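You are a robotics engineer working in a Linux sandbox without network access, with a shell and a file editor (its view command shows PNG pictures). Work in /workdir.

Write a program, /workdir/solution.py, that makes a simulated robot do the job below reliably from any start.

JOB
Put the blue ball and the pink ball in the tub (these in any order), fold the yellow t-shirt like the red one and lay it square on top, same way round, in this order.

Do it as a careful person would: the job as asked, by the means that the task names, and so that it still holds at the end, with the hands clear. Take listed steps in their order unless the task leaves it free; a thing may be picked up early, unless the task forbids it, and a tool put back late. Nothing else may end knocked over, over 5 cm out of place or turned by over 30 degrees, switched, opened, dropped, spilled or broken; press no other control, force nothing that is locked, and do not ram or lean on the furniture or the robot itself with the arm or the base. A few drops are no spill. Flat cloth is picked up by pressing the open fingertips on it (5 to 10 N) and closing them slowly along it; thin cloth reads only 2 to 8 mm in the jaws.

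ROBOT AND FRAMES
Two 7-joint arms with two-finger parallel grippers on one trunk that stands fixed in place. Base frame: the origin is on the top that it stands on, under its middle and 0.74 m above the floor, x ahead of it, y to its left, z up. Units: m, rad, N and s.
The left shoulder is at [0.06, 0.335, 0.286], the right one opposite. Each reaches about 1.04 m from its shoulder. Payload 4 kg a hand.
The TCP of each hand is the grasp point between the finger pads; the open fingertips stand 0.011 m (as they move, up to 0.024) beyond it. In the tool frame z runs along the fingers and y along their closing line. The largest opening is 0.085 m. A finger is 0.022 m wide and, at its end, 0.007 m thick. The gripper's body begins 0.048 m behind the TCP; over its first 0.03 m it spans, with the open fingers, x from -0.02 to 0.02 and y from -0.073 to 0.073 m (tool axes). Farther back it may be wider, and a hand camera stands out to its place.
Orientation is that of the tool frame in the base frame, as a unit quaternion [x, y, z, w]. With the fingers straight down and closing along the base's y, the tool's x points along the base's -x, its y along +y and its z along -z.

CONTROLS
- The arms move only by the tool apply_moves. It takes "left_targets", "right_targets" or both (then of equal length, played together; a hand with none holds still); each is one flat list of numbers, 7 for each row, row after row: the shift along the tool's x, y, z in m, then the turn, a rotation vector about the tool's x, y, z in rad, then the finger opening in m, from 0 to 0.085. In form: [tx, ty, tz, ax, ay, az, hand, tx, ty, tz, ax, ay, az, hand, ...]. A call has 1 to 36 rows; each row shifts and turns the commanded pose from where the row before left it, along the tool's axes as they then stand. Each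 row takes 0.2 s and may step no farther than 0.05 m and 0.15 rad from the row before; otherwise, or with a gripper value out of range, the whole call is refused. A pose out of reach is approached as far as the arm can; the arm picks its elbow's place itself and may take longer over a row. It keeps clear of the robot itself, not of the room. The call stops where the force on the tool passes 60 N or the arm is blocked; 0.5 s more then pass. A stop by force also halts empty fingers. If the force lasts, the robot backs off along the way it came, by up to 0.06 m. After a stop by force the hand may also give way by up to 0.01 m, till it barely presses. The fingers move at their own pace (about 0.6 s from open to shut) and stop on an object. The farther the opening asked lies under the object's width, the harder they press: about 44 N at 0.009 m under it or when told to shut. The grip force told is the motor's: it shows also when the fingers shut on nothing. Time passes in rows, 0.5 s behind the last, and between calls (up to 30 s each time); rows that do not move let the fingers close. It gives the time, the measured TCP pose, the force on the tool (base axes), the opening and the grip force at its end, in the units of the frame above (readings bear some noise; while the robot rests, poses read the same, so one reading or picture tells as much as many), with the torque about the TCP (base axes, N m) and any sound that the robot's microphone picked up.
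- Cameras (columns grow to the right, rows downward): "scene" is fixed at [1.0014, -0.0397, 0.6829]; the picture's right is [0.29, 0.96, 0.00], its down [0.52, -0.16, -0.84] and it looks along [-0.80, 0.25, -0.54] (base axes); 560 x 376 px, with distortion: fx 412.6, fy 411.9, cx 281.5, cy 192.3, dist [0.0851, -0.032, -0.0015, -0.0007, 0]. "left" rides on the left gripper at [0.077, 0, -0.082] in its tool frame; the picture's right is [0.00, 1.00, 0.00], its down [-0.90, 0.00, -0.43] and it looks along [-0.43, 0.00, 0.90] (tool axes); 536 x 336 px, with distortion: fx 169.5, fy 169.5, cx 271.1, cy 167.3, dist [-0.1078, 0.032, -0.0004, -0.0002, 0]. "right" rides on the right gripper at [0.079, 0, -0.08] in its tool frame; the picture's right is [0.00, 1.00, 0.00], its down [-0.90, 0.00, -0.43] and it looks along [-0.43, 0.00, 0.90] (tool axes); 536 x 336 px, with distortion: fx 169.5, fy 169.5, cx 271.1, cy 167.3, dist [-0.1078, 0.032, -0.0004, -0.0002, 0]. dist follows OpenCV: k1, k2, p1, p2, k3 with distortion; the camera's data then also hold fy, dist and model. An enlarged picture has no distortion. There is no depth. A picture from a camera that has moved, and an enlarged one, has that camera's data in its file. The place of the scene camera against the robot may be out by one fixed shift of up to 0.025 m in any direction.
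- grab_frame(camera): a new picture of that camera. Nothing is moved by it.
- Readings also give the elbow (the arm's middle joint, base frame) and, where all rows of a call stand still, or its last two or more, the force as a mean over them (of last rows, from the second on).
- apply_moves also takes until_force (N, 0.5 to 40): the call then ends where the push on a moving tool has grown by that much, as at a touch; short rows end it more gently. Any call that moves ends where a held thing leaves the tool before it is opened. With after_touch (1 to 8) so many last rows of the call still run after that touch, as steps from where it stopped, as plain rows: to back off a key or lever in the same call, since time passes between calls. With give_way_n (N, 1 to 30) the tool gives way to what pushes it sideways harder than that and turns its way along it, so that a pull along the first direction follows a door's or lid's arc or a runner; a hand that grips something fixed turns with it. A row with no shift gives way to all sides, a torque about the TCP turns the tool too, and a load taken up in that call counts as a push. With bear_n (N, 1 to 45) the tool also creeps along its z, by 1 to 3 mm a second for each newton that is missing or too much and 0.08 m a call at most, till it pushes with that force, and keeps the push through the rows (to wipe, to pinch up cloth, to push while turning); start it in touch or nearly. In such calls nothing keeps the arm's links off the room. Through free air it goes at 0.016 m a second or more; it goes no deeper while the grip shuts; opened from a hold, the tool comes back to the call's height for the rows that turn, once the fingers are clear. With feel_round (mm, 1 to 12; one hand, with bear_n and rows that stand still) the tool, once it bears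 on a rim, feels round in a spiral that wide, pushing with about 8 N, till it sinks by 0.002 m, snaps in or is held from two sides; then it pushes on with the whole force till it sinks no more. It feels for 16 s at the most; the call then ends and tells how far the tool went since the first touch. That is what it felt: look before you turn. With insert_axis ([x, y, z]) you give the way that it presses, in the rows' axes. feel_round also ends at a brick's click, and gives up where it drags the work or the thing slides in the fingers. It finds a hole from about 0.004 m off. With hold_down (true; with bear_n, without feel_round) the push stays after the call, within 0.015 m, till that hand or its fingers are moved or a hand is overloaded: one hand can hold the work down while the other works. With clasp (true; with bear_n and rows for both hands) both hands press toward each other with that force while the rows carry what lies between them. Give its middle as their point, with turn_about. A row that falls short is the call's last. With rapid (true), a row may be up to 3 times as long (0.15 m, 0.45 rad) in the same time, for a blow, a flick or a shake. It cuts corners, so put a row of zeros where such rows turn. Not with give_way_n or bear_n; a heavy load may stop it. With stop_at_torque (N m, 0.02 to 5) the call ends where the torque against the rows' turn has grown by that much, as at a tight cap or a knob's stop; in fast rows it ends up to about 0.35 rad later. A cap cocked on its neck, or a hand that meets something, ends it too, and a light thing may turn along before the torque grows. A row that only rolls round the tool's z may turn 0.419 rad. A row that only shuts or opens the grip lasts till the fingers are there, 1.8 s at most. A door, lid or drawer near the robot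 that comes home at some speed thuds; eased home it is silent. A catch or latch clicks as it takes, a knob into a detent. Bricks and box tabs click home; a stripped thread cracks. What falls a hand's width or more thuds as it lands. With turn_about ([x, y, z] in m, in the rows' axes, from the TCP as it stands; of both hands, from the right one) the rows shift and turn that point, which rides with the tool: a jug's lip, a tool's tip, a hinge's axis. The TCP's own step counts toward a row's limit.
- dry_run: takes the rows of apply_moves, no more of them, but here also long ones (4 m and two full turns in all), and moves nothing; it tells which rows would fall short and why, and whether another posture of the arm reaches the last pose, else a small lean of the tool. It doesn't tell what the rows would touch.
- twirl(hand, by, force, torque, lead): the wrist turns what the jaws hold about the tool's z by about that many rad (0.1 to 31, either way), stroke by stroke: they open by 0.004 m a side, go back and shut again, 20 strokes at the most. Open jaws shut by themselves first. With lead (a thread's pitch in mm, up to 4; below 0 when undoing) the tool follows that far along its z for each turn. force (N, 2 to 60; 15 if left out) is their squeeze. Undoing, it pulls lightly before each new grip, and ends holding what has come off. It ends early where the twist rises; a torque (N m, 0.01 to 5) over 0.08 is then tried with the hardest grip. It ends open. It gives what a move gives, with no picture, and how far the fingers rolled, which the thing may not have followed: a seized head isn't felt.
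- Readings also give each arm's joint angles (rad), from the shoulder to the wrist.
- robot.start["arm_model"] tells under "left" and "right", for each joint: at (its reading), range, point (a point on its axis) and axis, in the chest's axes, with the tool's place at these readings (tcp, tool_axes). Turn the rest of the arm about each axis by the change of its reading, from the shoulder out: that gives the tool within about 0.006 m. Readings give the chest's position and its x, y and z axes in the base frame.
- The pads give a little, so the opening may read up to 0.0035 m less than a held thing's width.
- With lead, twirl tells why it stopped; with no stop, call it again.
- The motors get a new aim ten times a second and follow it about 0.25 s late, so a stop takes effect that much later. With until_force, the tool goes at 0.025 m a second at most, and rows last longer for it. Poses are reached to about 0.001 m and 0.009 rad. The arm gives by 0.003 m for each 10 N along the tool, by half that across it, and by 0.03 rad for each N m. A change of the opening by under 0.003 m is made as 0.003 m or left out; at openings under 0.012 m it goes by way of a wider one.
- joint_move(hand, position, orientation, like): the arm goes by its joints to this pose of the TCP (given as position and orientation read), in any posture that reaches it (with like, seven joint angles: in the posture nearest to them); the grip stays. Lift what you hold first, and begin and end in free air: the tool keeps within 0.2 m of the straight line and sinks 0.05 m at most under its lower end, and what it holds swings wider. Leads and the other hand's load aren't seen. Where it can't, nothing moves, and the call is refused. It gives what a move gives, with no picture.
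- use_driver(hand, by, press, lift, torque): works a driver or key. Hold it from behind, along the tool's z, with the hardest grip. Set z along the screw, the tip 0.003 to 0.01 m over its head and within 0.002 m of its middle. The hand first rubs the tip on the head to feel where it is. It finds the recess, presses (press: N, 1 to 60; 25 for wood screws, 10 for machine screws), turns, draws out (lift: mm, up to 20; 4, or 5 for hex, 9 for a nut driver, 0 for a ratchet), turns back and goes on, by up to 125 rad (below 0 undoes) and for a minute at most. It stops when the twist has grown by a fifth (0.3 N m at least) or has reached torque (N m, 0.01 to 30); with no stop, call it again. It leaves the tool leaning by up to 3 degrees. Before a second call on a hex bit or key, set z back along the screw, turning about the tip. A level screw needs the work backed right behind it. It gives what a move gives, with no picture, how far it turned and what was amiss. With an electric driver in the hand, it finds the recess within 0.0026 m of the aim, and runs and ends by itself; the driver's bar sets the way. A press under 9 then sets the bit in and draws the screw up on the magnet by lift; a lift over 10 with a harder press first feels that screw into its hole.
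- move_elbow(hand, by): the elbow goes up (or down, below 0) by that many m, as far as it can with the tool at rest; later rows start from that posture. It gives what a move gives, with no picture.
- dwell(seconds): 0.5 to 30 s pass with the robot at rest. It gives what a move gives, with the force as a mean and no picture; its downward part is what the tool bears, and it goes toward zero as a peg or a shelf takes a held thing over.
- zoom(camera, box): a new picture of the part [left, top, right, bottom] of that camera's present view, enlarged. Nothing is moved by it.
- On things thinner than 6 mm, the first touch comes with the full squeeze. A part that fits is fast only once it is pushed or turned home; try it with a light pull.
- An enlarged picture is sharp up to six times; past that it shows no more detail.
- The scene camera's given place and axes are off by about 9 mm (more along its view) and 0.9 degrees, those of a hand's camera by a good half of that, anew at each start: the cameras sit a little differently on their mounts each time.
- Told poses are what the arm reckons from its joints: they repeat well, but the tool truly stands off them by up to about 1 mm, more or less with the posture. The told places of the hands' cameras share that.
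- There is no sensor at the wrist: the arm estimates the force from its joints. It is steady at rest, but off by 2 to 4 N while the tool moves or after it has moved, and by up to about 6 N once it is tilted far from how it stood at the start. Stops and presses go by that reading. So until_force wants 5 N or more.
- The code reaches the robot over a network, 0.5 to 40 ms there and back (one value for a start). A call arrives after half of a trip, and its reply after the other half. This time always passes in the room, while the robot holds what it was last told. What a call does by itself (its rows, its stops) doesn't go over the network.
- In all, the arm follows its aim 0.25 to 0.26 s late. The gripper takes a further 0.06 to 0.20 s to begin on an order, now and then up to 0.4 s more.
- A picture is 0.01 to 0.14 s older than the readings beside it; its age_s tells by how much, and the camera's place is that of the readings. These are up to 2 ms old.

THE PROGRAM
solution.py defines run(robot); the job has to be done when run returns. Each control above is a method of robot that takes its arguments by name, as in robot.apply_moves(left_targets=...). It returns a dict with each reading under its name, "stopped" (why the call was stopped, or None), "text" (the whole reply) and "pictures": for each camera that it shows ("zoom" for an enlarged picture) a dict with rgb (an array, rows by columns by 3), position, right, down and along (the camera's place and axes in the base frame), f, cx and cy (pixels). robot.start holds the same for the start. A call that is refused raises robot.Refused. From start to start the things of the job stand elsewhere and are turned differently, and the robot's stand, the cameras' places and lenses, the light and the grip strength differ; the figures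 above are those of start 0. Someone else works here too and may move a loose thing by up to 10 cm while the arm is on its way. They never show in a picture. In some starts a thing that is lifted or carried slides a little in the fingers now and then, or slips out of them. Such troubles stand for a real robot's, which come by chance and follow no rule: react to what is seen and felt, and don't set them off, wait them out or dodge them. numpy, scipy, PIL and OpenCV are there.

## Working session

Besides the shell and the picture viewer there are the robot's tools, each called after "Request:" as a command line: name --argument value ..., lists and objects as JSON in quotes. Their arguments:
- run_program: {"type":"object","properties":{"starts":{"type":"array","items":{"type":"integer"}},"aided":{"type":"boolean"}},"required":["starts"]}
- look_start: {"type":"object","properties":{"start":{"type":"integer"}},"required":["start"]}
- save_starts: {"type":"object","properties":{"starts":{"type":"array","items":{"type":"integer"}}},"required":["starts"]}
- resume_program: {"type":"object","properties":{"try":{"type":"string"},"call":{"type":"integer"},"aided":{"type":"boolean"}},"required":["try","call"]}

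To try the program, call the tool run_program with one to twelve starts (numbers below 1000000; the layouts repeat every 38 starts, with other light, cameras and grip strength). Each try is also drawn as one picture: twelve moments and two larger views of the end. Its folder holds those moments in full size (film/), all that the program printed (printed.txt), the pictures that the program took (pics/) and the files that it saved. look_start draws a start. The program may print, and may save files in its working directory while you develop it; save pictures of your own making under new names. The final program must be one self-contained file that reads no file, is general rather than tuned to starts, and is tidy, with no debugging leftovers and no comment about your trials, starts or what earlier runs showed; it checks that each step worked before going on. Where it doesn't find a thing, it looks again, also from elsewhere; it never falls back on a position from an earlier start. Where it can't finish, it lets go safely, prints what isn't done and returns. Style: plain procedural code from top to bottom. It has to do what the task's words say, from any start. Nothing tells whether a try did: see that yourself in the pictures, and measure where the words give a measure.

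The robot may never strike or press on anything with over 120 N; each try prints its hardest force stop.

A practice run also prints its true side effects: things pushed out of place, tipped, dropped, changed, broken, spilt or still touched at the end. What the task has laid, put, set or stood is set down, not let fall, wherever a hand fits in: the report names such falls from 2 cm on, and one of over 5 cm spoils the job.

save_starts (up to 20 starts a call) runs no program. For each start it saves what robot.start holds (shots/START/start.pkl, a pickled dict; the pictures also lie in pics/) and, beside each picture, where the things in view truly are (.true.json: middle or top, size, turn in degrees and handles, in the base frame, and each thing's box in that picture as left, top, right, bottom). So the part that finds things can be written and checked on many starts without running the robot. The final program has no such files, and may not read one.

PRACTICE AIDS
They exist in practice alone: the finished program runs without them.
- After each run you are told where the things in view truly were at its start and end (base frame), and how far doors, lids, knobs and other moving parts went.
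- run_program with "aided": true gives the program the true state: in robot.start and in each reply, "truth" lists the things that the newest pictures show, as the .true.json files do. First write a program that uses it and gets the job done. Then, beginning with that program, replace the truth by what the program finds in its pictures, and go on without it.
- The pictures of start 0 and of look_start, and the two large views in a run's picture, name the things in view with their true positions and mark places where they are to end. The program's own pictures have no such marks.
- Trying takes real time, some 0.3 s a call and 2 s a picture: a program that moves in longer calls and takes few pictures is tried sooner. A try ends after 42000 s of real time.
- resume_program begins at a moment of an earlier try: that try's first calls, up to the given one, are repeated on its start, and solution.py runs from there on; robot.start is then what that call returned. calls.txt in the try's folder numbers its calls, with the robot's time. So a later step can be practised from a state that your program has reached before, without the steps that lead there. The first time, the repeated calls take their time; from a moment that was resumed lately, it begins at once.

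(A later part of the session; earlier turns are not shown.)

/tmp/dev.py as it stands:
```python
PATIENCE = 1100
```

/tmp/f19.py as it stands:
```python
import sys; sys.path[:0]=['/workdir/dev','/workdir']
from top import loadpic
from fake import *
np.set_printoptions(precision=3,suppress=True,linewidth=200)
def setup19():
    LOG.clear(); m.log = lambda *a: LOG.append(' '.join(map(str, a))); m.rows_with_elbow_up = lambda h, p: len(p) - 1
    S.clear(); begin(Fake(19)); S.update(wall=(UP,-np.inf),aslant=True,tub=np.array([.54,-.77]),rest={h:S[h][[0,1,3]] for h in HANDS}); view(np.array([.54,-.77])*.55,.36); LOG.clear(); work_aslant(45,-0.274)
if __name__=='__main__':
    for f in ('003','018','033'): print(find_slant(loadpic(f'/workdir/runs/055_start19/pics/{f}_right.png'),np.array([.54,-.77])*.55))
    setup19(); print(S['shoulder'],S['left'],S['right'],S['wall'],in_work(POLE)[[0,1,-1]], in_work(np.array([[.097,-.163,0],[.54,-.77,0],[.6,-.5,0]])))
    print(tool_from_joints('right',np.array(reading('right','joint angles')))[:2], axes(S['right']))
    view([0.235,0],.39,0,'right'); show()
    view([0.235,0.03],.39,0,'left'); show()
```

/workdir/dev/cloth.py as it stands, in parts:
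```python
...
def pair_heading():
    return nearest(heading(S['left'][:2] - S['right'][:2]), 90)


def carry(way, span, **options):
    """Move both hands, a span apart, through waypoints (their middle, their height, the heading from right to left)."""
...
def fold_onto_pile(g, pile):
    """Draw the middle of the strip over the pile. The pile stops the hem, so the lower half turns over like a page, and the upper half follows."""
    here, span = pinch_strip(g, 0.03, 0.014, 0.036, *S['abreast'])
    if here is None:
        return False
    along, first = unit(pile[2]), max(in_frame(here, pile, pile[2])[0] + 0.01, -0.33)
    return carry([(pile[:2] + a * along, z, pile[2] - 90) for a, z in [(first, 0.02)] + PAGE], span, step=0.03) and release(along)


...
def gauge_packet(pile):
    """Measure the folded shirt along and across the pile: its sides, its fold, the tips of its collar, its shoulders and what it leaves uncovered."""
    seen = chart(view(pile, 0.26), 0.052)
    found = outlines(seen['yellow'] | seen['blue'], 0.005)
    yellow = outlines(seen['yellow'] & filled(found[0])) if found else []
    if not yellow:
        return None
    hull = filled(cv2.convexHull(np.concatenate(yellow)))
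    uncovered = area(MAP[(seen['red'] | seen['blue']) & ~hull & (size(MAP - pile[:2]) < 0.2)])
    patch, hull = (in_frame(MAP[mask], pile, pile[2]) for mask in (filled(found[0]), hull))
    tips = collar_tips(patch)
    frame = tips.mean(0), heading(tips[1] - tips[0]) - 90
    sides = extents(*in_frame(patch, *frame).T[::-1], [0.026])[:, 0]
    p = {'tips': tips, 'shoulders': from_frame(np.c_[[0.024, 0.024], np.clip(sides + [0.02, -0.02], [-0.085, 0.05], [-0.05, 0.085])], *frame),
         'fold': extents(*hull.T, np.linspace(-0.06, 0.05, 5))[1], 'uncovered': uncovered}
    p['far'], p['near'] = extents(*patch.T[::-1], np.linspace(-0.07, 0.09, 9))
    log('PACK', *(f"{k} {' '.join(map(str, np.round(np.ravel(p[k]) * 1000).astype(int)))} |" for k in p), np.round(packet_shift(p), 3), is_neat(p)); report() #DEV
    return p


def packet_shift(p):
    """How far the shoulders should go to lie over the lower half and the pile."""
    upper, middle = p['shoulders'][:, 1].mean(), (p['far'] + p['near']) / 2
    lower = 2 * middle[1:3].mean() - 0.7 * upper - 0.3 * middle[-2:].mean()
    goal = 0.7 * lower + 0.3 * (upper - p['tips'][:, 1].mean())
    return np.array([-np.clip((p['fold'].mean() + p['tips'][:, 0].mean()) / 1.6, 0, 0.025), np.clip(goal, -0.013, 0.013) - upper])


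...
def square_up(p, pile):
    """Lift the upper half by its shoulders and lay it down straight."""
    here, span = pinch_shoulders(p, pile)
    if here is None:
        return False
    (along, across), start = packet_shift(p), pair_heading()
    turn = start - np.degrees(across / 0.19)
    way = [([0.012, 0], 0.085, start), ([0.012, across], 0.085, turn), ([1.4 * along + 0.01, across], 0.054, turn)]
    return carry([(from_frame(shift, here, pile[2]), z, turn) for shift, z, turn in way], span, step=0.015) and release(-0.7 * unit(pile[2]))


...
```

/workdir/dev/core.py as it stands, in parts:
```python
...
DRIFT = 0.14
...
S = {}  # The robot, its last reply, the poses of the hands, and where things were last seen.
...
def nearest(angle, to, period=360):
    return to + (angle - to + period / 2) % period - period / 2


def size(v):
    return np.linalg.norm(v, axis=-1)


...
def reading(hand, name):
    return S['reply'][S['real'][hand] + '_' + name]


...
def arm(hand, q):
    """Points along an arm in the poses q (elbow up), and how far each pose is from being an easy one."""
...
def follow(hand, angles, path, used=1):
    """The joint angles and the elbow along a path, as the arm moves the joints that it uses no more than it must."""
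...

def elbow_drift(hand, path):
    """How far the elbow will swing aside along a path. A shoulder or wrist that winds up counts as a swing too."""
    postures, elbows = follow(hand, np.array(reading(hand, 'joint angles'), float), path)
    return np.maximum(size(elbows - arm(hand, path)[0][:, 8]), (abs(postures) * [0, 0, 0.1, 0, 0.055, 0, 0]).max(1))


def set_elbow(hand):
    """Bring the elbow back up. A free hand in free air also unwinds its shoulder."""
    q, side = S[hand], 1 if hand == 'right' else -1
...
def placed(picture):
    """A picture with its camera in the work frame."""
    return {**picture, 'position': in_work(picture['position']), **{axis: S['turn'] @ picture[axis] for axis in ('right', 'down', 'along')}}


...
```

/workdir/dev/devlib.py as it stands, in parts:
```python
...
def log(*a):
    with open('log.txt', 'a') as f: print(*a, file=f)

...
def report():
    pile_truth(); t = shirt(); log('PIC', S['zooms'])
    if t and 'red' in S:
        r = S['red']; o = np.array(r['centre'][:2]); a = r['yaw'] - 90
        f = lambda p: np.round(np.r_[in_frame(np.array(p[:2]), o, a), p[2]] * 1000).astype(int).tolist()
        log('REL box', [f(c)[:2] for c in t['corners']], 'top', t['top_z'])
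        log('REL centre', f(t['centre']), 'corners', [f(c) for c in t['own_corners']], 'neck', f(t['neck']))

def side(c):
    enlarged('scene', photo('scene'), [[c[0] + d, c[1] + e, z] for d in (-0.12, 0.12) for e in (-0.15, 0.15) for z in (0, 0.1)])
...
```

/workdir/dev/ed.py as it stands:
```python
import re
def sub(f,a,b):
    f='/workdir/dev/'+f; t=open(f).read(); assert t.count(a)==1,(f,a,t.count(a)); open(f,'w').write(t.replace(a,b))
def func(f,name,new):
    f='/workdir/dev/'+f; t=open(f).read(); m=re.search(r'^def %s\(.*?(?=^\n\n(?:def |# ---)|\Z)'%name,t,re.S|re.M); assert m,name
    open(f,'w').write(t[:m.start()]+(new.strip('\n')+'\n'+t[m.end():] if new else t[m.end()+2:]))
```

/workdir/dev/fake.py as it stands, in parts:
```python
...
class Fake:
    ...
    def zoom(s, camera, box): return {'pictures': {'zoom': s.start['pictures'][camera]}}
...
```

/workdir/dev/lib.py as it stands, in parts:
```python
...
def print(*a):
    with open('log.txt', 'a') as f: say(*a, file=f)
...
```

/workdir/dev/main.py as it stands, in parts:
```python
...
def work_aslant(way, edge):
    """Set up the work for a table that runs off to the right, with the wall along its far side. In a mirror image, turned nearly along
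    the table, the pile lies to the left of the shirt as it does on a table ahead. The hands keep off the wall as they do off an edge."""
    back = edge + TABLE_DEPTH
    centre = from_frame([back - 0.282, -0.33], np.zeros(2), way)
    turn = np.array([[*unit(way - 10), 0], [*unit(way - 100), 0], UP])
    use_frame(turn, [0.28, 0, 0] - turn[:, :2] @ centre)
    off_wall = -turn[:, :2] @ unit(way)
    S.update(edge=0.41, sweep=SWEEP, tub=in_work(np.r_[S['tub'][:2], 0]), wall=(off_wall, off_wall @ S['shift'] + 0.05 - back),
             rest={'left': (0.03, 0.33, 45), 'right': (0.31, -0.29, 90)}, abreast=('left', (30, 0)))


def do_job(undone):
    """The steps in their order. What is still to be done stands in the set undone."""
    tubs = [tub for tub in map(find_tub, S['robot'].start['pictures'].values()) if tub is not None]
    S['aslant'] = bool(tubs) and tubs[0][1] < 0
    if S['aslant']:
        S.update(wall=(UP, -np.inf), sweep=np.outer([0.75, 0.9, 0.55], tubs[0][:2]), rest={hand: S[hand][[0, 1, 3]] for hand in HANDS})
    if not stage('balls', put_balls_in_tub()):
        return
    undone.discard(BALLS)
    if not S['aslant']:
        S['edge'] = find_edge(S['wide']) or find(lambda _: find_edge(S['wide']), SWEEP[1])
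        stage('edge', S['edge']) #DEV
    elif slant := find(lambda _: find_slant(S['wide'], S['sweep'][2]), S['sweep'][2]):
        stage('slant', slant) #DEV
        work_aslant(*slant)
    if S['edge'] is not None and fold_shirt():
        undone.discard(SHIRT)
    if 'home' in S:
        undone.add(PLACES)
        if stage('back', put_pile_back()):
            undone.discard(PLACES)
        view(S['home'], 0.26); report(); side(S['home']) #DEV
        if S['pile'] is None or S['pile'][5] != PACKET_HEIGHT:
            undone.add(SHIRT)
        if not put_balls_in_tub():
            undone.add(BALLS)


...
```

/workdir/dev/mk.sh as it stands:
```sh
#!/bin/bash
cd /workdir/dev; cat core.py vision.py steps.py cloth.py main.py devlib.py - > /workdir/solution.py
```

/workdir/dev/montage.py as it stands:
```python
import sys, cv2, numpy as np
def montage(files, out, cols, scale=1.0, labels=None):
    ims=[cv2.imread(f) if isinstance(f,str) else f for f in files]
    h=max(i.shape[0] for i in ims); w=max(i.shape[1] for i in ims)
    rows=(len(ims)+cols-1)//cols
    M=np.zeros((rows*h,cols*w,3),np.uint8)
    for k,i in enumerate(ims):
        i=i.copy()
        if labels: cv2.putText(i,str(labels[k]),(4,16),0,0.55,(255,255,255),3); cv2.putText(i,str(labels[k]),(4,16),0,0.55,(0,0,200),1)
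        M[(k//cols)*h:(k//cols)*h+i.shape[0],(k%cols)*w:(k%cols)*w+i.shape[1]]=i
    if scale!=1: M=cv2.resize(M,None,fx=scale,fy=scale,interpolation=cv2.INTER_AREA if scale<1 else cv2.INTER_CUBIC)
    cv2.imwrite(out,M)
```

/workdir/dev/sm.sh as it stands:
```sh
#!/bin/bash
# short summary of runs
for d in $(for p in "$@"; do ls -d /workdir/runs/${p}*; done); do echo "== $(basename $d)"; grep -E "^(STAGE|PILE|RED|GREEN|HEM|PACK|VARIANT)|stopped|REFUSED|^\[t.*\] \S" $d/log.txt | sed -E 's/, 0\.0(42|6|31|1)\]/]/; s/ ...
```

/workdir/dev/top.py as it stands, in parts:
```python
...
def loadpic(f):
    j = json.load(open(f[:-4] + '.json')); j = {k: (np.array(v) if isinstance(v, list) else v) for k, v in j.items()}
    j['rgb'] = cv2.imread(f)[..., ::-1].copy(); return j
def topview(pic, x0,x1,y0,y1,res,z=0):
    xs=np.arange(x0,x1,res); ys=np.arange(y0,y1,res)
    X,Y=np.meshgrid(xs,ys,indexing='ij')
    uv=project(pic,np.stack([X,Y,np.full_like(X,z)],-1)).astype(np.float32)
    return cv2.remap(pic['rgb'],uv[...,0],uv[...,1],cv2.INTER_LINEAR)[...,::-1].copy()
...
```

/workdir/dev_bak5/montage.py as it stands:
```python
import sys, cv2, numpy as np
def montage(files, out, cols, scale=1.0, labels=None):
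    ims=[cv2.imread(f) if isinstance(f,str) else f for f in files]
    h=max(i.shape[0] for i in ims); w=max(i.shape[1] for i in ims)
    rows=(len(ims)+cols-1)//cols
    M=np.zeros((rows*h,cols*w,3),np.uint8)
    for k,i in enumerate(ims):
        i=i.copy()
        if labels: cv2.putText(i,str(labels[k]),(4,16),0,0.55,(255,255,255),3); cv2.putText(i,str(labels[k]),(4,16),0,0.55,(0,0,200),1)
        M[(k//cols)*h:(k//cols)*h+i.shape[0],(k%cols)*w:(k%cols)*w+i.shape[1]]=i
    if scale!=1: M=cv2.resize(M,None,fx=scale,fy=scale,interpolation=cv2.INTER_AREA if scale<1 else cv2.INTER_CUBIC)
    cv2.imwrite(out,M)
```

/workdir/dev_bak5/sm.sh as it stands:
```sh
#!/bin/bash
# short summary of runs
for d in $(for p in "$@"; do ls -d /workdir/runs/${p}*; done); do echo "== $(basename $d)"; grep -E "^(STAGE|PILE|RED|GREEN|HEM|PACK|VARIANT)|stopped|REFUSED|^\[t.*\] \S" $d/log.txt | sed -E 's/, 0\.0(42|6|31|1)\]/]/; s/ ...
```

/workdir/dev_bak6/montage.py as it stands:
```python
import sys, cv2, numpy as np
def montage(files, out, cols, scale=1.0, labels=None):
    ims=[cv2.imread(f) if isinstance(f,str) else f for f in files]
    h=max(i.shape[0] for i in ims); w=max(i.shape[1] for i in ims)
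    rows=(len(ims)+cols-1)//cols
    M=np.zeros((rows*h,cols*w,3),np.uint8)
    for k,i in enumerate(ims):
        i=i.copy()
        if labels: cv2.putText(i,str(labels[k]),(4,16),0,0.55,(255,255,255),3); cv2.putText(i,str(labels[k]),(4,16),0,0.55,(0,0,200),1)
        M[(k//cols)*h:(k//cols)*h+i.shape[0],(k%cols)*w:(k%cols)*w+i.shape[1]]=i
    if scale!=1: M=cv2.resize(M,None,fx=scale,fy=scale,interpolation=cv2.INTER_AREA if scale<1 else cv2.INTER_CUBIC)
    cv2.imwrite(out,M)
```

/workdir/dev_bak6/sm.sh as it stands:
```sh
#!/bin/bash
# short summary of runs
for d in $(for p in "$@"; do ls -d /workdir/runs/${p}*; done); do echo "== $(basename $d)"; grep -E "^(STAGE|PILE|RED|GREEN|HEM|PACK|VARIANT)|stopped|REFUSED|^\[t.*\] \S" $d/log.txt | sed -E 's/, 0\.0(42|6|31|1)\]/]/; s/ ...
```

```bash
cd /workdir/dev && python - <<'E'
from ed import *
sub('cloth.py',"""    return carry([(pile[:2] + a * along, z, pile[2] - 90) for""","""    turn = nearest(pile[2] - 90, pair_heading(), 180)
    return carry([(pile[:2] + a * along, z, turn) for""")
sub('main.py',"report(); side(S['home']) #DEV","report() #DEV")
E
cd ..; dev/mk.sh < /tmp/dev.py; cd /tmp; python g19.py | sed -n '/^page/,/^square/p'; nproc
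```

```text
page
[t=117.3 n=24 strain 0.004@12]  L [0.03, 0.33, 0.286] yaw 45 lean [0.0, 0.0] R [0.195, 0.0, 0.369] yaw 0 lean [4.0, 0.0]
[t=121.6 n=19 strain 0.004@12]  L [0.219, -0.13, 0.002] yaw 45 lean [11.0, 11.0] R [0.361, -0.13, -0.0] yaw 0 lean [-5.0, -0.0]
[t=126.7 n=23 strain 0.000@39]  L [0.217, 0.294, 0.062] yaw 45 lean [5.0, 5.0] R [0.363, 0.294, 0.062] yaw 0 lean [-1.0, 25.0]
[t=128.4 n=6 strain 0.000@12]  L [0.217, 0.329, 0.152] yaw 45 lean [4.0, 4.0] R [0.363, 0.329, 0.152] yaw 0 lean [-0.0, 34.0]
square
2
```

Request:
run_program --starts '[19,57]' --aided true

```text
start 19: the program ran to its end; ended at 638 s after 249 calls; force stops 0; side effects: none; picture: runs/063_start19/film.png
truly, at the start (base frame, m): blue ball middle [0.396, -0.626, 0.024], turned -19.0 degrees; tub top [0.54, -0.77, 0.004], turned -20.0 degrees; pink ball middle [0.356, -0.455, 0.024], turned -41.0 degrees; yellow t-shirt middle [0.097, -0.163, 0.029], its own corners (two of the hem, then the upper outer ends) [[0.045, -0.218, 0.002], [0.076, -0.213, 0.001], [0.132, -0.112, 0.001], [0.048, -0.258, 0.002]], the middle of its top edge [0.027, -0.172, 0.036], 22% lying open; tub middle [0.54, -0.77, 0.015], turned -20.0 degrees
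truly, at the end (base frame, m): blue ball middle [0.505, -0.75, 0.029], turned -40.0 degrees; tub top [0.54, -0.77, 0.004], turned -21.0 degrees; pink ball middle [0.575, -0.784, 0.028], turned -65.0 degrees; yellow t-shirt middle [0.552, -0.517, 0.056], its own corners (two of the hem, then the upper outer ends) [[0.603, -0.469, 0.055], [0.61, -0.501, 0.062], [0.557, -0.472, 0.061], [0.607, -0.511, 0.06]], the middle of its top edge [0.633, -0.446, 0.043], 27% lying open; folded red t-shirt middle [0.573, -0.508, 0.031], turned -47.0 degrees; folded green t-shirt middle [0.575, -0.499, 0.01], turned -46.0 degrees; tub middle [0.54, -0.77, 0.015], turned -21.0 degrees
balls True 48; slant (np.float64(44.5), np.float64(-0.27315714538885155)) 51; spread True 437; strip True 506; room True 525; bring True 551; page True 570; neat True 577; back True 631;

start 57: the program ran to its end; ended at 586 s after 250 calls; force stops 0; side effects: none; picture: runs/063_start57/film.png
truly, at the start (base frame, m): blue ball middle [0.396, -0.626, 0.024], turned -19.0 degrees; tub top [0.54, -0.77, 0.004], turned -20.0 degrees; pink ball middle [0.356, -0.455, 0.024], turned -41.0 degrees; yellow t-shirt middle [0.097, -0.163, 0.029], its own corners (two of the hem, then the upper outer ends) [[0.045, -0.218, 0.002], [0.076, -0.213, 0.001], [0.132, -0.112, 0.001], [0.048, -0.258, 0.002]], the middle of its top edge [0.027, -0.172, 0.036], 22% lying open; folded red t-shirt middle [0.581, -0.514, 0.031], turned -34.0 degrees; folded green t-shirt middle [0.58, -0.498, 0.01], turned -36.0 degrees
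truly, at the end (base frame, m): blue ball middle [0.576, -0.778, 0.028], turned -35.0 degrees; tub top [0.54, -0.77, 0.004], turned -20.0 degrees; pink ball middle [0.514, -0.75, 0.028], turned -151.0 degrees; yellow t-shirt middle [0.573, -0.507, 0.055], its own corners (two of the hem, then the upper outer ends) [[0.633, -0.409, 0.048], [0.662, -0.469, 0.061], [0.572, -0.465, 0.058], [0.583, -0.462, 0.051]], the middle of its top edge [0.648, -0.429, 0.054], 26% lying open; folded red t-shirt middle [0.585, -0.501, 0.031], turned -48.0 degrees; folded green t-shirt middle [0.589, -0.491, 0.01], turned -45.0 degrees; tub middle [0.54, -0.77, 0.015], turned -20.0 degrees
balls True 48; slant (np.float64(45.5), np.float64(-0.2740362650898777)) 50; spread True 370; strip True 445; room True 467; bring True 503; page True 524; neat True 529; back True 578;
```

View /workdir/runs/063_start19/film.png

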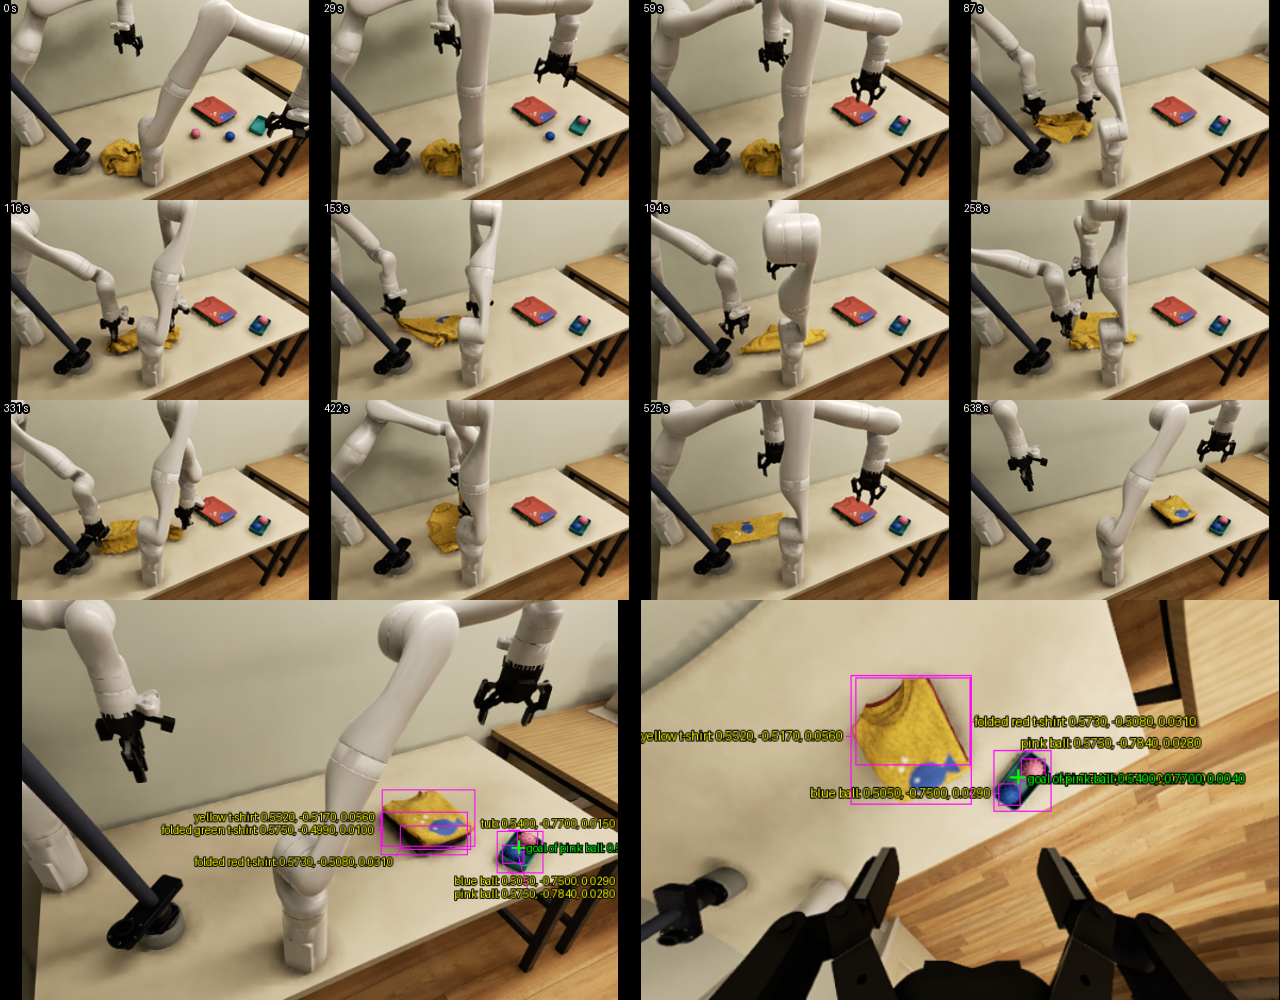

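```bash
cd /workdir && dev/sm.sh 063 && grep "^REL" runs/063_*/log.txt | cut -c1-170; grep -c "SHORT" runs/063_*/log.txt; python dev/pack.py 063 4 x >/dev/null; python - <<'E'
import re,numpy as np,glob
for d in sorted(glob.glob('/workdir/runs/063_*')):
    t=0
    for l in open(d+'/log.txt'):
        if l.startswith('[t='): t=l.strip()
        m=re.search(r'F=\[(.*?)\]',l)
        if m:
            F=np.array([float(v) for v in m.group(1).replace(',',' ').split()])
            if np.hypot(*F[:2])>7 or abs(F[2])>22: print(d[-7:],t,l.strip()[:150])
        if l.startswith('    [') : print(d[-7:],t,l[:200])
E
```

```text
== 063_start19
balls True 48;slant (np.float64(44.5),np.float64(-0.27315714538885155)) 51;HEM 1.00/0.034 None;HEM 1.00/0.054 None;HEM 1.00/0.046 None;HEM 1.00/0.040 None;HEM 0.42/0.066 [[0.156,-0.154],[0.202,0.066]];HEM 0.22/0.062 [[0.264,0.204],[0.256,-0.114]];HEM 1.00/0.052 None;HEM 1.00/0.060 None;HEM 0.27/0.070 [[0.39,0.02],[0.272,-0.17]];HEM 0.20/0.075 [[0.376,-0.094],[0.146,-0.184]];HEM 0.13/0.081 [[0.14,0.214],[0.43,0.196]];HEM 0.48/0.062 [[0.254,-0.242],[0.182,0.014]];HEM 0.22/0.068 [[0.234,0.152],[0.336,-0.148]];HEM 1.00/0.057 None;HEM 0.23/0.068 [[0.362,0.11],[0.284,-0.14]];HEM 0.11/0.079 [[0.322,0.16],[0.342,-0.124]];spread True 437;strip True 506;room True 525;PILE [0.282,0.448,157.891,0.212,0.178];RED [0.581,-0.514] -34.0;GREEN [0.58,-0.498] -36.0;[t=546.9 n=3 real 1s strain 0.000@0] stopped in row 2 (right hand): the held thing left the tool; the commanded pose is now the me;    ['stopped in row 2 (right hand): the held thing left the tool; the commanded pose is now the measured one'];PILE [0.303,0.217,93.576,0.213,0.178];RED [0.468,-0.313] 30.0;GREEN [0.462,-0.306] 27.0;bring True 551;page True 570;PACK tips -99 -49 -99 49 | shoulders -75 -67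 -75 77 | fold 117 119 121 120 122 | uncovered 0 | far -87 -89 -86 -85 -84 -84 -83 -82;RED [0.468,-0.313] 30.0;GREEN [0.462,-0.306] 27.0;neat True 577;PILE [0.296,0.227,93.18,0.218,0.189];RED [0.468,-0.313] 30.0;GREEN [0.462,-0.306] 27.0;PILE [0.286,0.226,167.471,0.214,0.189];RED [0.468,-0.33] -43.0;GREEN [0.469,-0.316] -40.0;PILE [0.271,0.432,171.469,0.213,0.189];RED [0.573,-0.508] -47.0;GREEN [0.575,-0.499] -46.0;back True 631;RED [0.573,-0.508] -47.0;GREEN [0.575,-0.499] -46.0;
== 063_start57
balls True 48;slant (np.float64(45.5),np.float64(-0.2740362650898777)) 50;HEM 1.00/0.036 None;HEM 1.00/0.060 None;HEM 1.00/0.059 None;HEM 1.00/0.046 None;HEM 0.40/0.062 [[0.154,-0.1],[0.284,0.092]];HEM 1.00/0.057 None;HEM 0.59/0.062 [[0.334,0.118],[0.388,-0.17]];HEM 0.22/0.078 [[0.366,0.114],[0.268,-0.19]];HEM 0.06/0.092 [[0.342,0.162],[0.384,-0.144]];HEM 0.06/0.134 [[0.124,0.228],[0.43,0.21]];HEM 0.65/0.061 [[0.226,-0.194],[0.17,0.098]];HEM 0.22/0.069 [[0.37,0.076],[0.256,-0.166]];HEM 0.05/0.078 [[0.356,0.158],[0.338,-0.154]];spread True 370;strip True 445;room True 467;PILE [0.27,0.452,157.521,0.216,0.181];RED [0.581,-0.514] -34.0;GREEN [0.58,-0.498] -36.0;PILE [0.3,0.453,157.891,0.216,0.182];RED [0.607,-0.497] -34.0;GREEN [0.606,-0.481] -36.0;[t=499.6 n=3 real 1s strain 0.000@0] stopped in row 3 (right hand): the held thing left the tool; the commanded pose is now the me;    ['hardest press of base,trunk or arm so far: 49 N','stopped in row 3 (right hand): the held thing left the tool; the command;PILE [0.304,0.219,90.0,0.216,0.178];RED [0.474,-0.305] 33.0;GREEN [0.468,-0.297] 30.0;bring True 503;page True 524;PACK tips -113 -44 -105 64 | shoulders -90 -64 -80 76 | fold 119 119 117 115 115 | uncovered 0 | far -92 -90 -88 -86 -86 -82 -80 -;RED [0.474,-0.305] 33.0;GREEN [0.468,-0.297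] 30.0;neat True 529;PILE [0.303,0.222,90.0,0.226,0.188];RED [0.474,-0.305] 33.0;GREEN [0.468,-0.297] 30.0;PILE [0.303,0.211,162.646,0.225,0.191];RED [0.471,-0.302] -37.0;GREEN [0.47,-0.287] -34.0;PILE [0.282,0.44,172.875,0.226,0.192];RED [0.585,-0.501] -48.0;GREEN [0.589,-0.491] -45.0;back True 578;RED [0.585,-0.501] -48.0;GREEN [0.589,-0.491] -45.0;
runs/063_start19/log.txt:REL box [[110, -84], [111, 84], [-91, 85], [-79, -102]] top 0.081
runs/063_start19/log.txt:REL centre [22, -6, 56] corners [[-48, -8, 56], [-32, 21, 62], [-12, -37, 61], [-23, 26, 59]] neck [-86, -3, 43]
runs/063_start19/log.txt:REL box [[105, -88], [112, 81], [-91, 83], [-79, -104]] top 0.081
runs/063_start19/log.txt:REL centre [21, -8, 56] corners [[-49, -8, 55], [-32, 20, 62], [-13, -37, 61], [-23, 25, 60]] neck [-86, -4, 43]
runs/063_start57/log.txt:REL box [[108, -75], [108, 84], [-87, 91], [-82, -98]] top 0.08
runs/063_start57/log.txt:REL centre [13, -5, 55] corners [[-98, -35, 48], [-78, 29, 62], [-16, -36, 58], [-25, -31, 51]] neck [-96, -9, 53]
runs/063_start57/log.txt:REL box [[107, -72], [106, 86], [-87, 92], [-80, -99]] top 0.08
runs/063_start57/log.txt:REL centre [13, -4, 55] corners [[-97, -36, 48], [-79, 28, 61], [-14, -35, 58], [-25, -30, 51]] neck [-95, -11, 54]
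runs/063_start19/log.txt:2
runs/063_start57/log.txt:3
start19 [t=546.9 n=3 real 1s strain 0.000@0] stopped in row 2 (right hand): the held thing left the tool; the commanded pose is now the measured one     ['stopped in row 2 (right hand): the held thing left the tool; the commanded pose is now the measured one']

start57 [t=376.6 n=12 real 2s strain 0.000@0]     ['the left upper arm leant on something, up to 49 N', 'hardest press of base, trunk or arm so far: 49 N']

start57 [t=379.6 n=12 real 2s strain 0.000@0]     ['the left upper arm leant on something, up to 41 N', 'hardest press of base, trunk or arm so far: 49 N']

start57 [t=380.9 n=4 real 1s strain 0.000@0]     ['the left upper arm leant on something, up to 40 N', 'hardest press of base, trunk or arm so far: 49 N']

start57 [t=384.2 n=12 real 3s strain 0.000@0]     ['the left upper arm leant on something, up to 41 N', 'hardest press of base, trunk or arm so far: 49 N']

start57 [t=387.1 n=12 real 2s strain 0.000@0]     ['the left upper arm leant on something, up to 38 N', 'hardest press of base, trunk or arm so far: 49 N']

start57 [t=388.9 n=6 real 1s strain 0.000@0]     ['the left upper arm leant on something, up to 38 N', 'hardest press of base, trunk or arm so far: 49 N']

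start57 [t=399.3 n=27 real 8s strain 0.000@0]     ['hardest press of base, trunk or arm so far: 49 N']

start57 [t=405.9 n=29 real 5s strain 0.000@0]     ['hardest press of base, trunk or arm so far: 49 N']

start57 [t=408.0 n=7 real 2s strain 0.003@12]     ['hardest press of base, trunk or arm so far: 49 N']

start57 [t=413.8 n=23 real 14s strain 0.003@12]     ['hardest press of base, trunk or arm so far: 49 N']

start57 [t=418.3 n=19 real 45s strain 0.000@0]     ['hardest press of base, trunk or arm so far: 49 N']

start57 [t=420.3 n=6 real 14s strain 0.000@8]     ['hardest press of base, trunk or arm so far: 49 N']

start57 [t=425.9 n=24 real 4s strain 0.003@12]     ['hardest press of base, trunk or arm so far: 49 N']

start57 [t=431.9 n=25 real 12s strain 0.003@12]     ['hardest press of base, trunk or arm so far: 49 N']

start57 [t=436.4 n=19 real 72s strain 0.000@0]     ['hardest press of base, trunk or arm so far: 49 N']

start57 [t=438.7 n=6 real 19s strain 0.000@0]     ['hardest press of base, trunk or arm so far: 49 N']

start57 [t=444.9 n=27 real 4s strain 0.003@12]     ['hardest press of base, trunk or arm so far: 49 N']

start57 [t=450.4 n=12 real 5s strain 0.003@12]     ['hardest press of base, trunk or arm so far: 49 N']

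start57 [t=452.7 n=8 real 12s strain 0.000@0]     ['hardest press of base, trunk or arm so far: 49 N']

start57 [t=455.1 n=7 real 56s strain 0.000@11]     ['hardest press of base, trunk or arm so far: 49 N']

start57 [t=457.5 n=6 real 29s strain 0.000@11]     ['hardest press of base, trunk or arm so far: 49 N']

start57 [t=462.6 n=12 real 4s strain 0.000@11]     ['hardest press of base, trunk or arm so far: 49 N']

start57 [t=466.8 n=18 real 3s strain 0.003@12]     ['hardest press of base, trunk or arm so far: 49 N']

start57 [t=469.1 n=8 real 3s strain 0.003@12]     ['hardest press of base, trunk or arm so far: 49 N']

start57 [t=472.0 n=7 real 3s strain 0.003@12]     ['hardest press of base, trunk or arm so far: 49 N']

start57 [t=475.6 n=9 real 3s strain 0.019@1]     ['hardest press of base, trunk or arm so far: 49 N']

start57 [t=480.7 n=12 real 6s strain 0.019@1]     ['hardest press of base, trunk or arm so far: 49 N']

start57 [t=483.6 n=11 real 2s strain 0.000@0]     ['hardest press of base, trunk or arm so far: 49 N']

start57 [t=485.7 n=8 real 3s strain 0.000@0]     ['hardest press of base, trunk or arm so far: 49 N']

start57 [t=487.6 n=3 real 3s strain 0.000@0]     ['hardest press of base, trunk or arm so far: 49 N']

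start57 [t=490.0 n=9 real 2s strain 0.000@0]     ['hardest press of base, trunk or arm so far: 49 N']

start57 [t=493.9 n=11 real 4s strain 0.000@0]     ['hardest press of base, trunk or arm so far: 49 N']

start57 [t=498.7 n=21 real 8s strain 0.000@0]     ['hardest press of base, trunk or arm so far: 49 N']

start57 [t=499.6 n=3 real 1s strain 0.000@0] stopped in row 3 (right hand): the held thing left the tool; the commanded pose is now the measured one     ['hardest press of base, trunk or arm so far: 49 N', 'stopped in row 3 (right hand): the held thing left the tool; the commanded pose is now the measured one']

start57 [t=503.4 n=16 real 3s strain 0.000@0]     ['hardest press of base, trunk or arm so far: 49 N']

start57 [t=509.1 n=24 real 5s strain 0.003@12]     ['hardest press of base, trunk or arm so far: 49 N']

start57 [t=514.8 n=20 real 18s strain 0.003@12]     ['hardest press of base, trunk or arm so far: 49 N']

start57 [t=520.7 n=24 real 191s strain 0.000@8]     ['hardest press of base, trunk or arm so far: 49 N']

start57 [t=523.6 n=6 real 38s strain 0.000@12]     ['hardest press of base, trunk or arm so far: 49 N']

start57 [t=529.4 n=23 real 4s strain 0.000@12]     ['hardest press of base, trunk or arm so far: 49 N']

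start57 [t=530.9 n=4 real 2s strain 0.000@0]     ['hardest press of base, trunk or arm so far: 49 N']

start57 [t=539.1 n=36 real 31s strain 0.000@0]     ['hardest press of base, trunk or arm so far: 49 N']

start57 [t=541.9 n=10 real 22s strain 0.004@12]     ['hardest press of base, trunk or arm so far: 49 N']

start57 [t=549.9 n=36 real 5s strain 0.000@0]     ['hardest press of base, trunk or arm so far: 49 N']

start57 [t=552.2 n=9 real 1s strain 0.000@0]     ['hardest press of base, trunk or arm so far: 49 N']

start57 [t=555.8 n=12 real 3s strain 0.000@0]     ['hardest press of base, trunk or arm so far: 49 N']

start57 [t=557.0 n=3 real 1s strain 0.004@18]     ['hardest press of base, trunk or arm so far: 49 N']

start57 [t=561.5 n=2 real 2s strain 0.009@18]     ['hardest press of base, trunk or arm so far: 49 N']

start57 [t=565.6 n=18 real 29s strain 0.009@18]     ['hardest press of base, trunk or arm so far: 49 N']

start57 [t=567.9 n=5 real 3s strain 0.000@0]     ['hardest press of base, trunk or arm so far: 49 N']

start57 [t=572.2 n=12 real 3s strain 0.000@12]     ['hardest press of base, trunk or arm so far: 49 N']

start57 [t=574.5 n=9 real 1s strain 0.000@0]     ['hardest press of base, trunk or arm so far: 49 N']

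start57 [t=578.3 n=9 real 4s strain 0.024@1]     ['hardest press of base, trunk or arm so far: 49 N']

start57 [t=581.8 n=9 real 4s strain 0.024@1]     ['hardest press of base, trunk or arm so far: 49 N']

start57 [t=584.3 n=6 real 2s strain 0.000@0]     ['hardest press of base, trunk or arm so far: 49 N']

start57 [t=585.7 n=1 real 2s strain 0.000@0]     ['hardest press of base, trunk or arm so far: 49 N']
```

View /workdir/view/a.png

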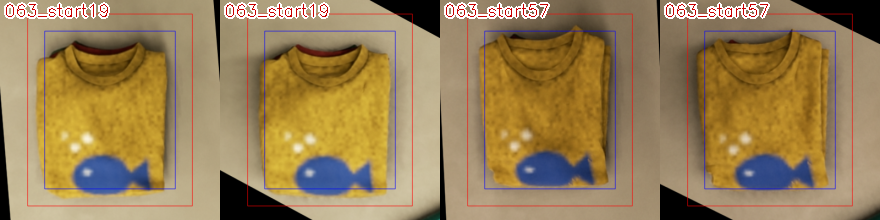

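```bash
cd /workdir && grep -n "" runs/063_start57/log.txt | awk '/t=36[0-9]\./{f=1} /t=399/{f=0} f' | grep -v "hardest\|GAUGE\|SHIRT" | cut -c1-220; echo; grep -c "leant" runs/0[3-6]*/log.txt | grep -v ":0"; ls runs/05[5-9]*/log.txt runs/060*/log.txt | wc -l; grep -h "^    \[" runs/05[5-9]*/log.txt runs/060*/log.txt | sed -E 's/[0-9]+/N/g' | cut -c1-150 | sort | uniq -c | sort -rn | head -20
```

```text
287:[t=361.4 n=12 real 3s strain 0.000@12] 
288:     L [0.03, 0.33, 0.286] yaw 45 lean [0.0, 0.0] err [1.0, -1.0, 1.0] w=0.0403 F=[0.6, -0.6, 0.1] q7=-33 elb [0.0, -0.0, -0.0] j [-0.5, 0.1, 0.2]
289:     R [0.382, 0.16, 0.159] yaw 152 lean [1.0, 7.0] err [-0.0, 0.0, 1.0] w=0.0476 F=[1.3, 1.3, -1.0] q7=77 elb [-0.05, 0.01, -0.0] j [1.1, 1.0, 0.6]
290:[t=364.6 n=12 real 2s strain 0.000@0] 
291:     L [0.03, 0.33, 0.286] yaw 45 lean [0.0, 0.0] err [1.0, -1.0, 1.0] w=0.0403 F=[0.7, -0.7, 0.2] q7=-33 elb [0.0, -0.0, -0.0] j [-0.5, 0.1, 0.2]
292:     R [0.299, 0.089, 0.252] yaw 84 lean [2.0, 3.0] err [-0.0, -1.0, 0.0] w=0.0629 F=[0.2, 1.4, -0.9] q7=7 elb [-0.09, 0.0, -0.02] j [1.3, 0.8, 0.8]
293:[t=367.6 n=12 real 2s strain 0.000@0] 
294:     L [0.03, 0.33, 0.286] yaw 45 lean [0.0, 0.0] err [1.0, -1.0, 1.0] w=0.0403 F=[0.6, -0.7, 0.1] q7=-33 elb [0.0, -0.0, -0.0] j [-0.5, 0.1, 0.2]
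295:     R [0.216, 0.018, 0.346] yaw 17 lean [4.0, 1.0] err [-0.0, -0.0, 1.0] w=0.0811 F=[-0.8, 0.7, -1.3] q7=-68 elb [-0.09, -0.0, -0.03] j [1.5, 0.8, 1.1]
296:[t=369.6 n=4 real 1s strain 0.003@12] 
297:     L [0.03, 0.33, 0.286] yaw 45 lean [0.0, 0.0] err [1.0, -1.0, 1.0] w=0.0403 F=[0.9, -0.7, 0.1] q7=-33 elb [0.0, -0.0, -0.0] j [-0.5, 0.1, 0.2]
298:     R [0.195, 0.0, 0.369] yaw 0 lean [4.0, 0.0] err [-1.0, -0.0, 2.0] w=0.0853 F=[0.8, 0.4, -1.1] q7=-87 elb [-0.09, -0.01, -0.03] j [1.6, 0.8, 1.1]
301:FLAT [-0.047, -0.042, -0.016, -0.024, -0.015, -0.862]
302:STAGE spread True 370
303:[t=373.1 n=12 real 3s strain 0.003@12] 
304:     L [0.03, 0.33, 0.286] yaw 45 lean [0.0, -1.0] err [1.0, -0.0, 0.0] w=0.0403 F=[-0.3, 0.1, 0.5] q7=-34 elb [0.0, -0.0, -0.0] j [-0.5, 0.1, 0.2]
305:     R [0.274, -0.199, 0.312] yaw 62 lean [1.0, 0.0] err [-0.0, -0.0, 1.0] w=0.0541 F=[0.8, 0.5, -0.7] q7=-32 elb [-0.03, -0.01, -0.0] j [2.1, 0.1, 1.1]
306:[t=376.6 n=12 real 2s strain 0.000@0] 
307:     L [0.108, 0.244, 0.311] yaw 6 lean [1.0, -3.0] err [0.0, -2.0, 1.0] w=0.0551 F=[2.1, -0.5, -1.1] q7=-53 elb [-0.0, -0.0, -0.0] j [-0.4, -0.0, 0.0]
308:     R [0.31, -0.29, 0.286] yaw 90 lean [0.0, 0.0] err [-0.0, 1.0, 1.0] w=0.04 F=[0.3, 0.1, -1.1] q7=-26 elb [0.1, 0.03, -0.01] j [2.2, -0.3, 0.9]
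310:[t=379.6 n=12 real 2s strain 0.000@0] 
311:     L [0.241, 0.097, 0.355] yaw -60 lean [2.0, -6.0] err [1.0, -1.0, 0.0] w=0.0775 F=[0.5, -0.3, -0.4] q7=-85 elb [-0.0, -0.0, 0.0] j [-0.1, -0.0, -0.2]
312:     R [0.31, -0.29, 0.286] yaw 90 lean [0.0, 0.0] err [0.0, 1.0, 0.0] w=0.04 F=[0.2, 0.2, -0.8] q7=-26 elb [0.1, 0.03, -0.01] j [2.2, -0.3, 0.9]
314:[t=380.9 n=4 real 1s strain 0.000@0] 
315:     L [0.275, 0.06, 0.366] yaw -76 lean [2.0, -7.0] err [0.0, -1.0, 1.0] w=0.0837 F=[0.9, -1.0, -2.4] q7=-94 elb [-0.0, 0.01, -0.0] j [0.0, 0.0, -0.3]
316:     R [0.31, -0.29, 0.286] yaw 90 lean [0.0, 0.0] err [0.0, 1.0, 0.0] w=0.04 F=[0.4, 0.2, -0.9] q7=-26 elb [0.1, 0.03, -0.01] j [2.2, -0.3, 0.9]
318:[t=384.2 n=12 real 3s strain 0.000@0] 
319:     L [0.316, -0.018, 0.366] yaw -24 lean [1.0, -0.0] err [0.0, -1.0, 1.0] w=0.0837 F=[1.0, 0.4, -0.9] q7=-19 elb [0.0, 0.02, -0.0] j [0.4, 0.1, -0.4]
320:     R [0.31, -0.29, 0.286] yaw 90 lean [0.0, 0.0] err [0.0, 1.0, 0.0] w=0.04 F=[0.2, 0.2, -0.8] q7=-26 elb [0.1, 0.03, -0.01] j [2.2, -0.3, 0.9]
322:[t=387.1 n=12 real 2s strain 0.000@0] 
323:     L [0.285, -0.05, 0.366] yaw 45 lean [2.0, 5.0] err [-0.0, -1.0, 0.0] w=0.0837 F=[1.6, 0.2, -1.2] q7=60 elb [0.0, 0.01, -0.0] j [0.5, 0.1, -0.3]
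324:     R [0.31, -0.29, 0.286] yaw 90 lean [0.0, 0.0] err [0.0, 1.0, 1.0] w=0.04 F=[0.2, 0.1, -0.8] q7=-26 elb [0.1, 0.03, -0.01] j [2.2, -0.3, 0.9]
326:[t=388.9 n=6 real 1s strain 0.000@0] 
327:     L [0.272, -0.063, 0.366] yaw 74 lean [2.0, 7.0] err [0.0, -1.0, 0.0] w=0.0837 F=[2.0, 0.4, -1.4] q7=94 elb [0.0, 0.01, -0.0] j [0.6, 0.0, -0.4]
328:     R [0.31, -0.29, 0.286] yaw 90 lean [0.0, 0.0] err [0.0, 1.0, 1.0] w=0.04 F=[0.3, 0.1, -0.8] q7=-26 elb [0.1, 0.03, -0.01] j [2.2, -0.3, 0.9]
330:CAL left [2.79e-01 2.00e-04] [ 0.2897 -0.0042] [-0.0022 -0.0056] [0.0044, 0.0044]
331:   JOINT right [1.05, -0.13, 0.0, 1.97, -0.0, 1.3, -0.1] [1.047, -0.133, -0.005, 1.97, 0.003, 1.304, -0.099] None
332:   ELBOW right 0.11 0.18 -> [0.   0.01] 4.2 s [ 2.2 -0.3  0.9]

runs/042_start24/log.txt:1
runs/042_start5/log.txt:1
runs/063_start57/log.txt:6
40
    155     ['stops so far: N, the hardest at N N']
      8     ['stopped in row N (left hand): the held thing left the tool; the commanded pose is now the measured one']
      2     ['stopped in row N (right hand): the held thing left the tool; the commanded pose is now the measured one']
      2     ['right hand out of reach, approached as far as the arm can: row N (row N: joint N at its end (N is at the shoulder); short by N.N m and N.N rad)'
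      2     ["right hand out of reach, approached as far as the arm can: row N (row N: the arm would meet the robot's body; short by N.N m and N.N rad)"]
      1     ['stops so far: N, the hardest at N N', 'stopped in row N (left hand): the force on the tool passed its limit at N N (the readings are from after 
      1     ['heard: thud, thud']
      1     ["stopped in row N (left hand): the force on the tool changed by as much as was asked; the commanded pose now lies on the row's line, as far along
```

```bash
cd /workdir && python - <<'E'
import sys,glob,os,json,cv2; sys.path[:0]=['/workdir/dev','/workdir','/tmp']
from top import loadpic, topview
from montage import montage
from f19 import *
setup19(); ims=[];L=[]
for run in ('063_start19','063_start57'):
    for f in sorted(glob.glob(f'/workdir/runs/{run}/pics/*zoom.png')):
        p=placed(loadpic(f))
        if abs(p['right'][1])>0.99 and abs(p['position'][1]-0.015)<0.03:
            ims.append(cv2.resize(topview(p,-0.04,0.58,-0.38,0.3,0.002,0.006),None,fx=.5,fy=.5,interpolation=cv2.INTER_AREA)); L.append(run[9:]+'_'+os.path.basename(f)[:3])
montage(ims,'/workdir/view/a.png',8,1,L)
E
```

```text
(no output)
```

View /workdir/view/a.png

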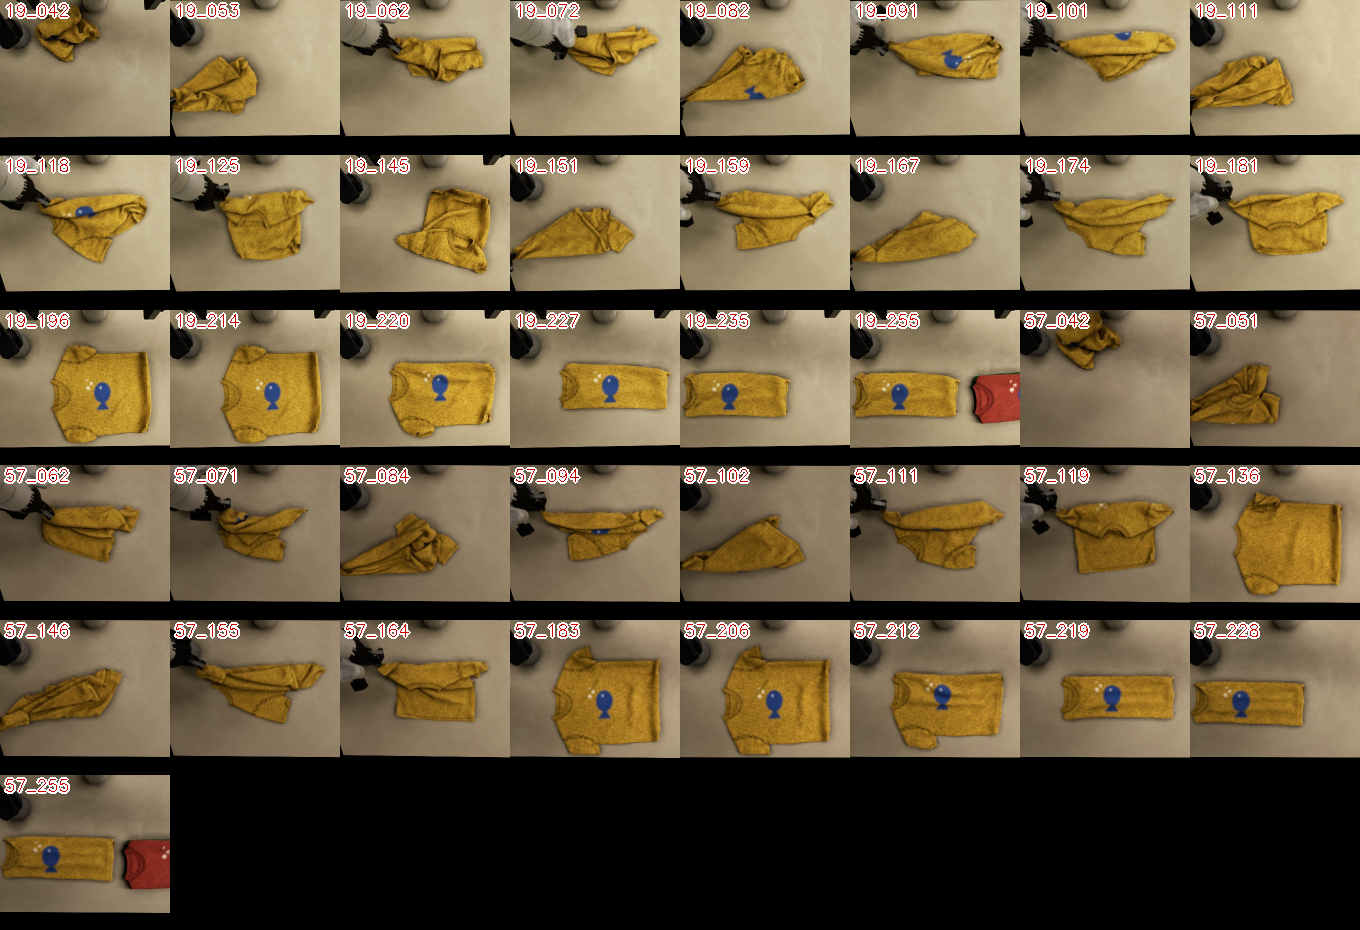

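```bash
cd /workdir/dev && python - <<'E'
from ed import *
func('core.py','elbow_drift','''
def elbow_drift(hand, path):
    """How far the elbow will swing aside along a path. A swing towards a near wall counts for more, and a shoulder or wrist that winds up counts too."""
    postures, elbows = follow(hand, np.array(reading(hand, 'joint angles'), float), path)
    upright, (off_wall, limit) = arm(hand, path)[0][:, 8], S['wall']
    to_wall = DRIFT * (upright - elbows) @ off_wall / np.maximum(upright @ off_wall - limit - 0.015, 0.03)
    return np.max([size(elbows - upright), to_wall, 0.1 * abs(postures[:, 2]), 0.055 * abs(postures[:, 4])], 0)
''')
sub('main.py',"'right': (0.31, -0.29, 90)}","'right': (0.29, -0.26, 90)}")
sub('cloth.py',"[1.4 * along + 0.01, across]","[along + 0.01, across]")
sub('cloth.py',"/ 1.6, 0, 0.025)","/ 1.15, 0, 0.035)")
E
cd ..; echo "PATIENCE = 1400" > /tmp/dev.py; dev/mk.sh < /tmp/dev.py; cd /tmp; python g19.py | grep -o "strain [0-9.]*@[0-9]*" | sort | uniq -c | tail -6
```

```text
      5 strain 0.000@39
      1 strain 0.000@8
      1 strain 0.002@8
     13 strain 0.004@12
      2 strain 0.023@18
      1 strain 0.026@1
```

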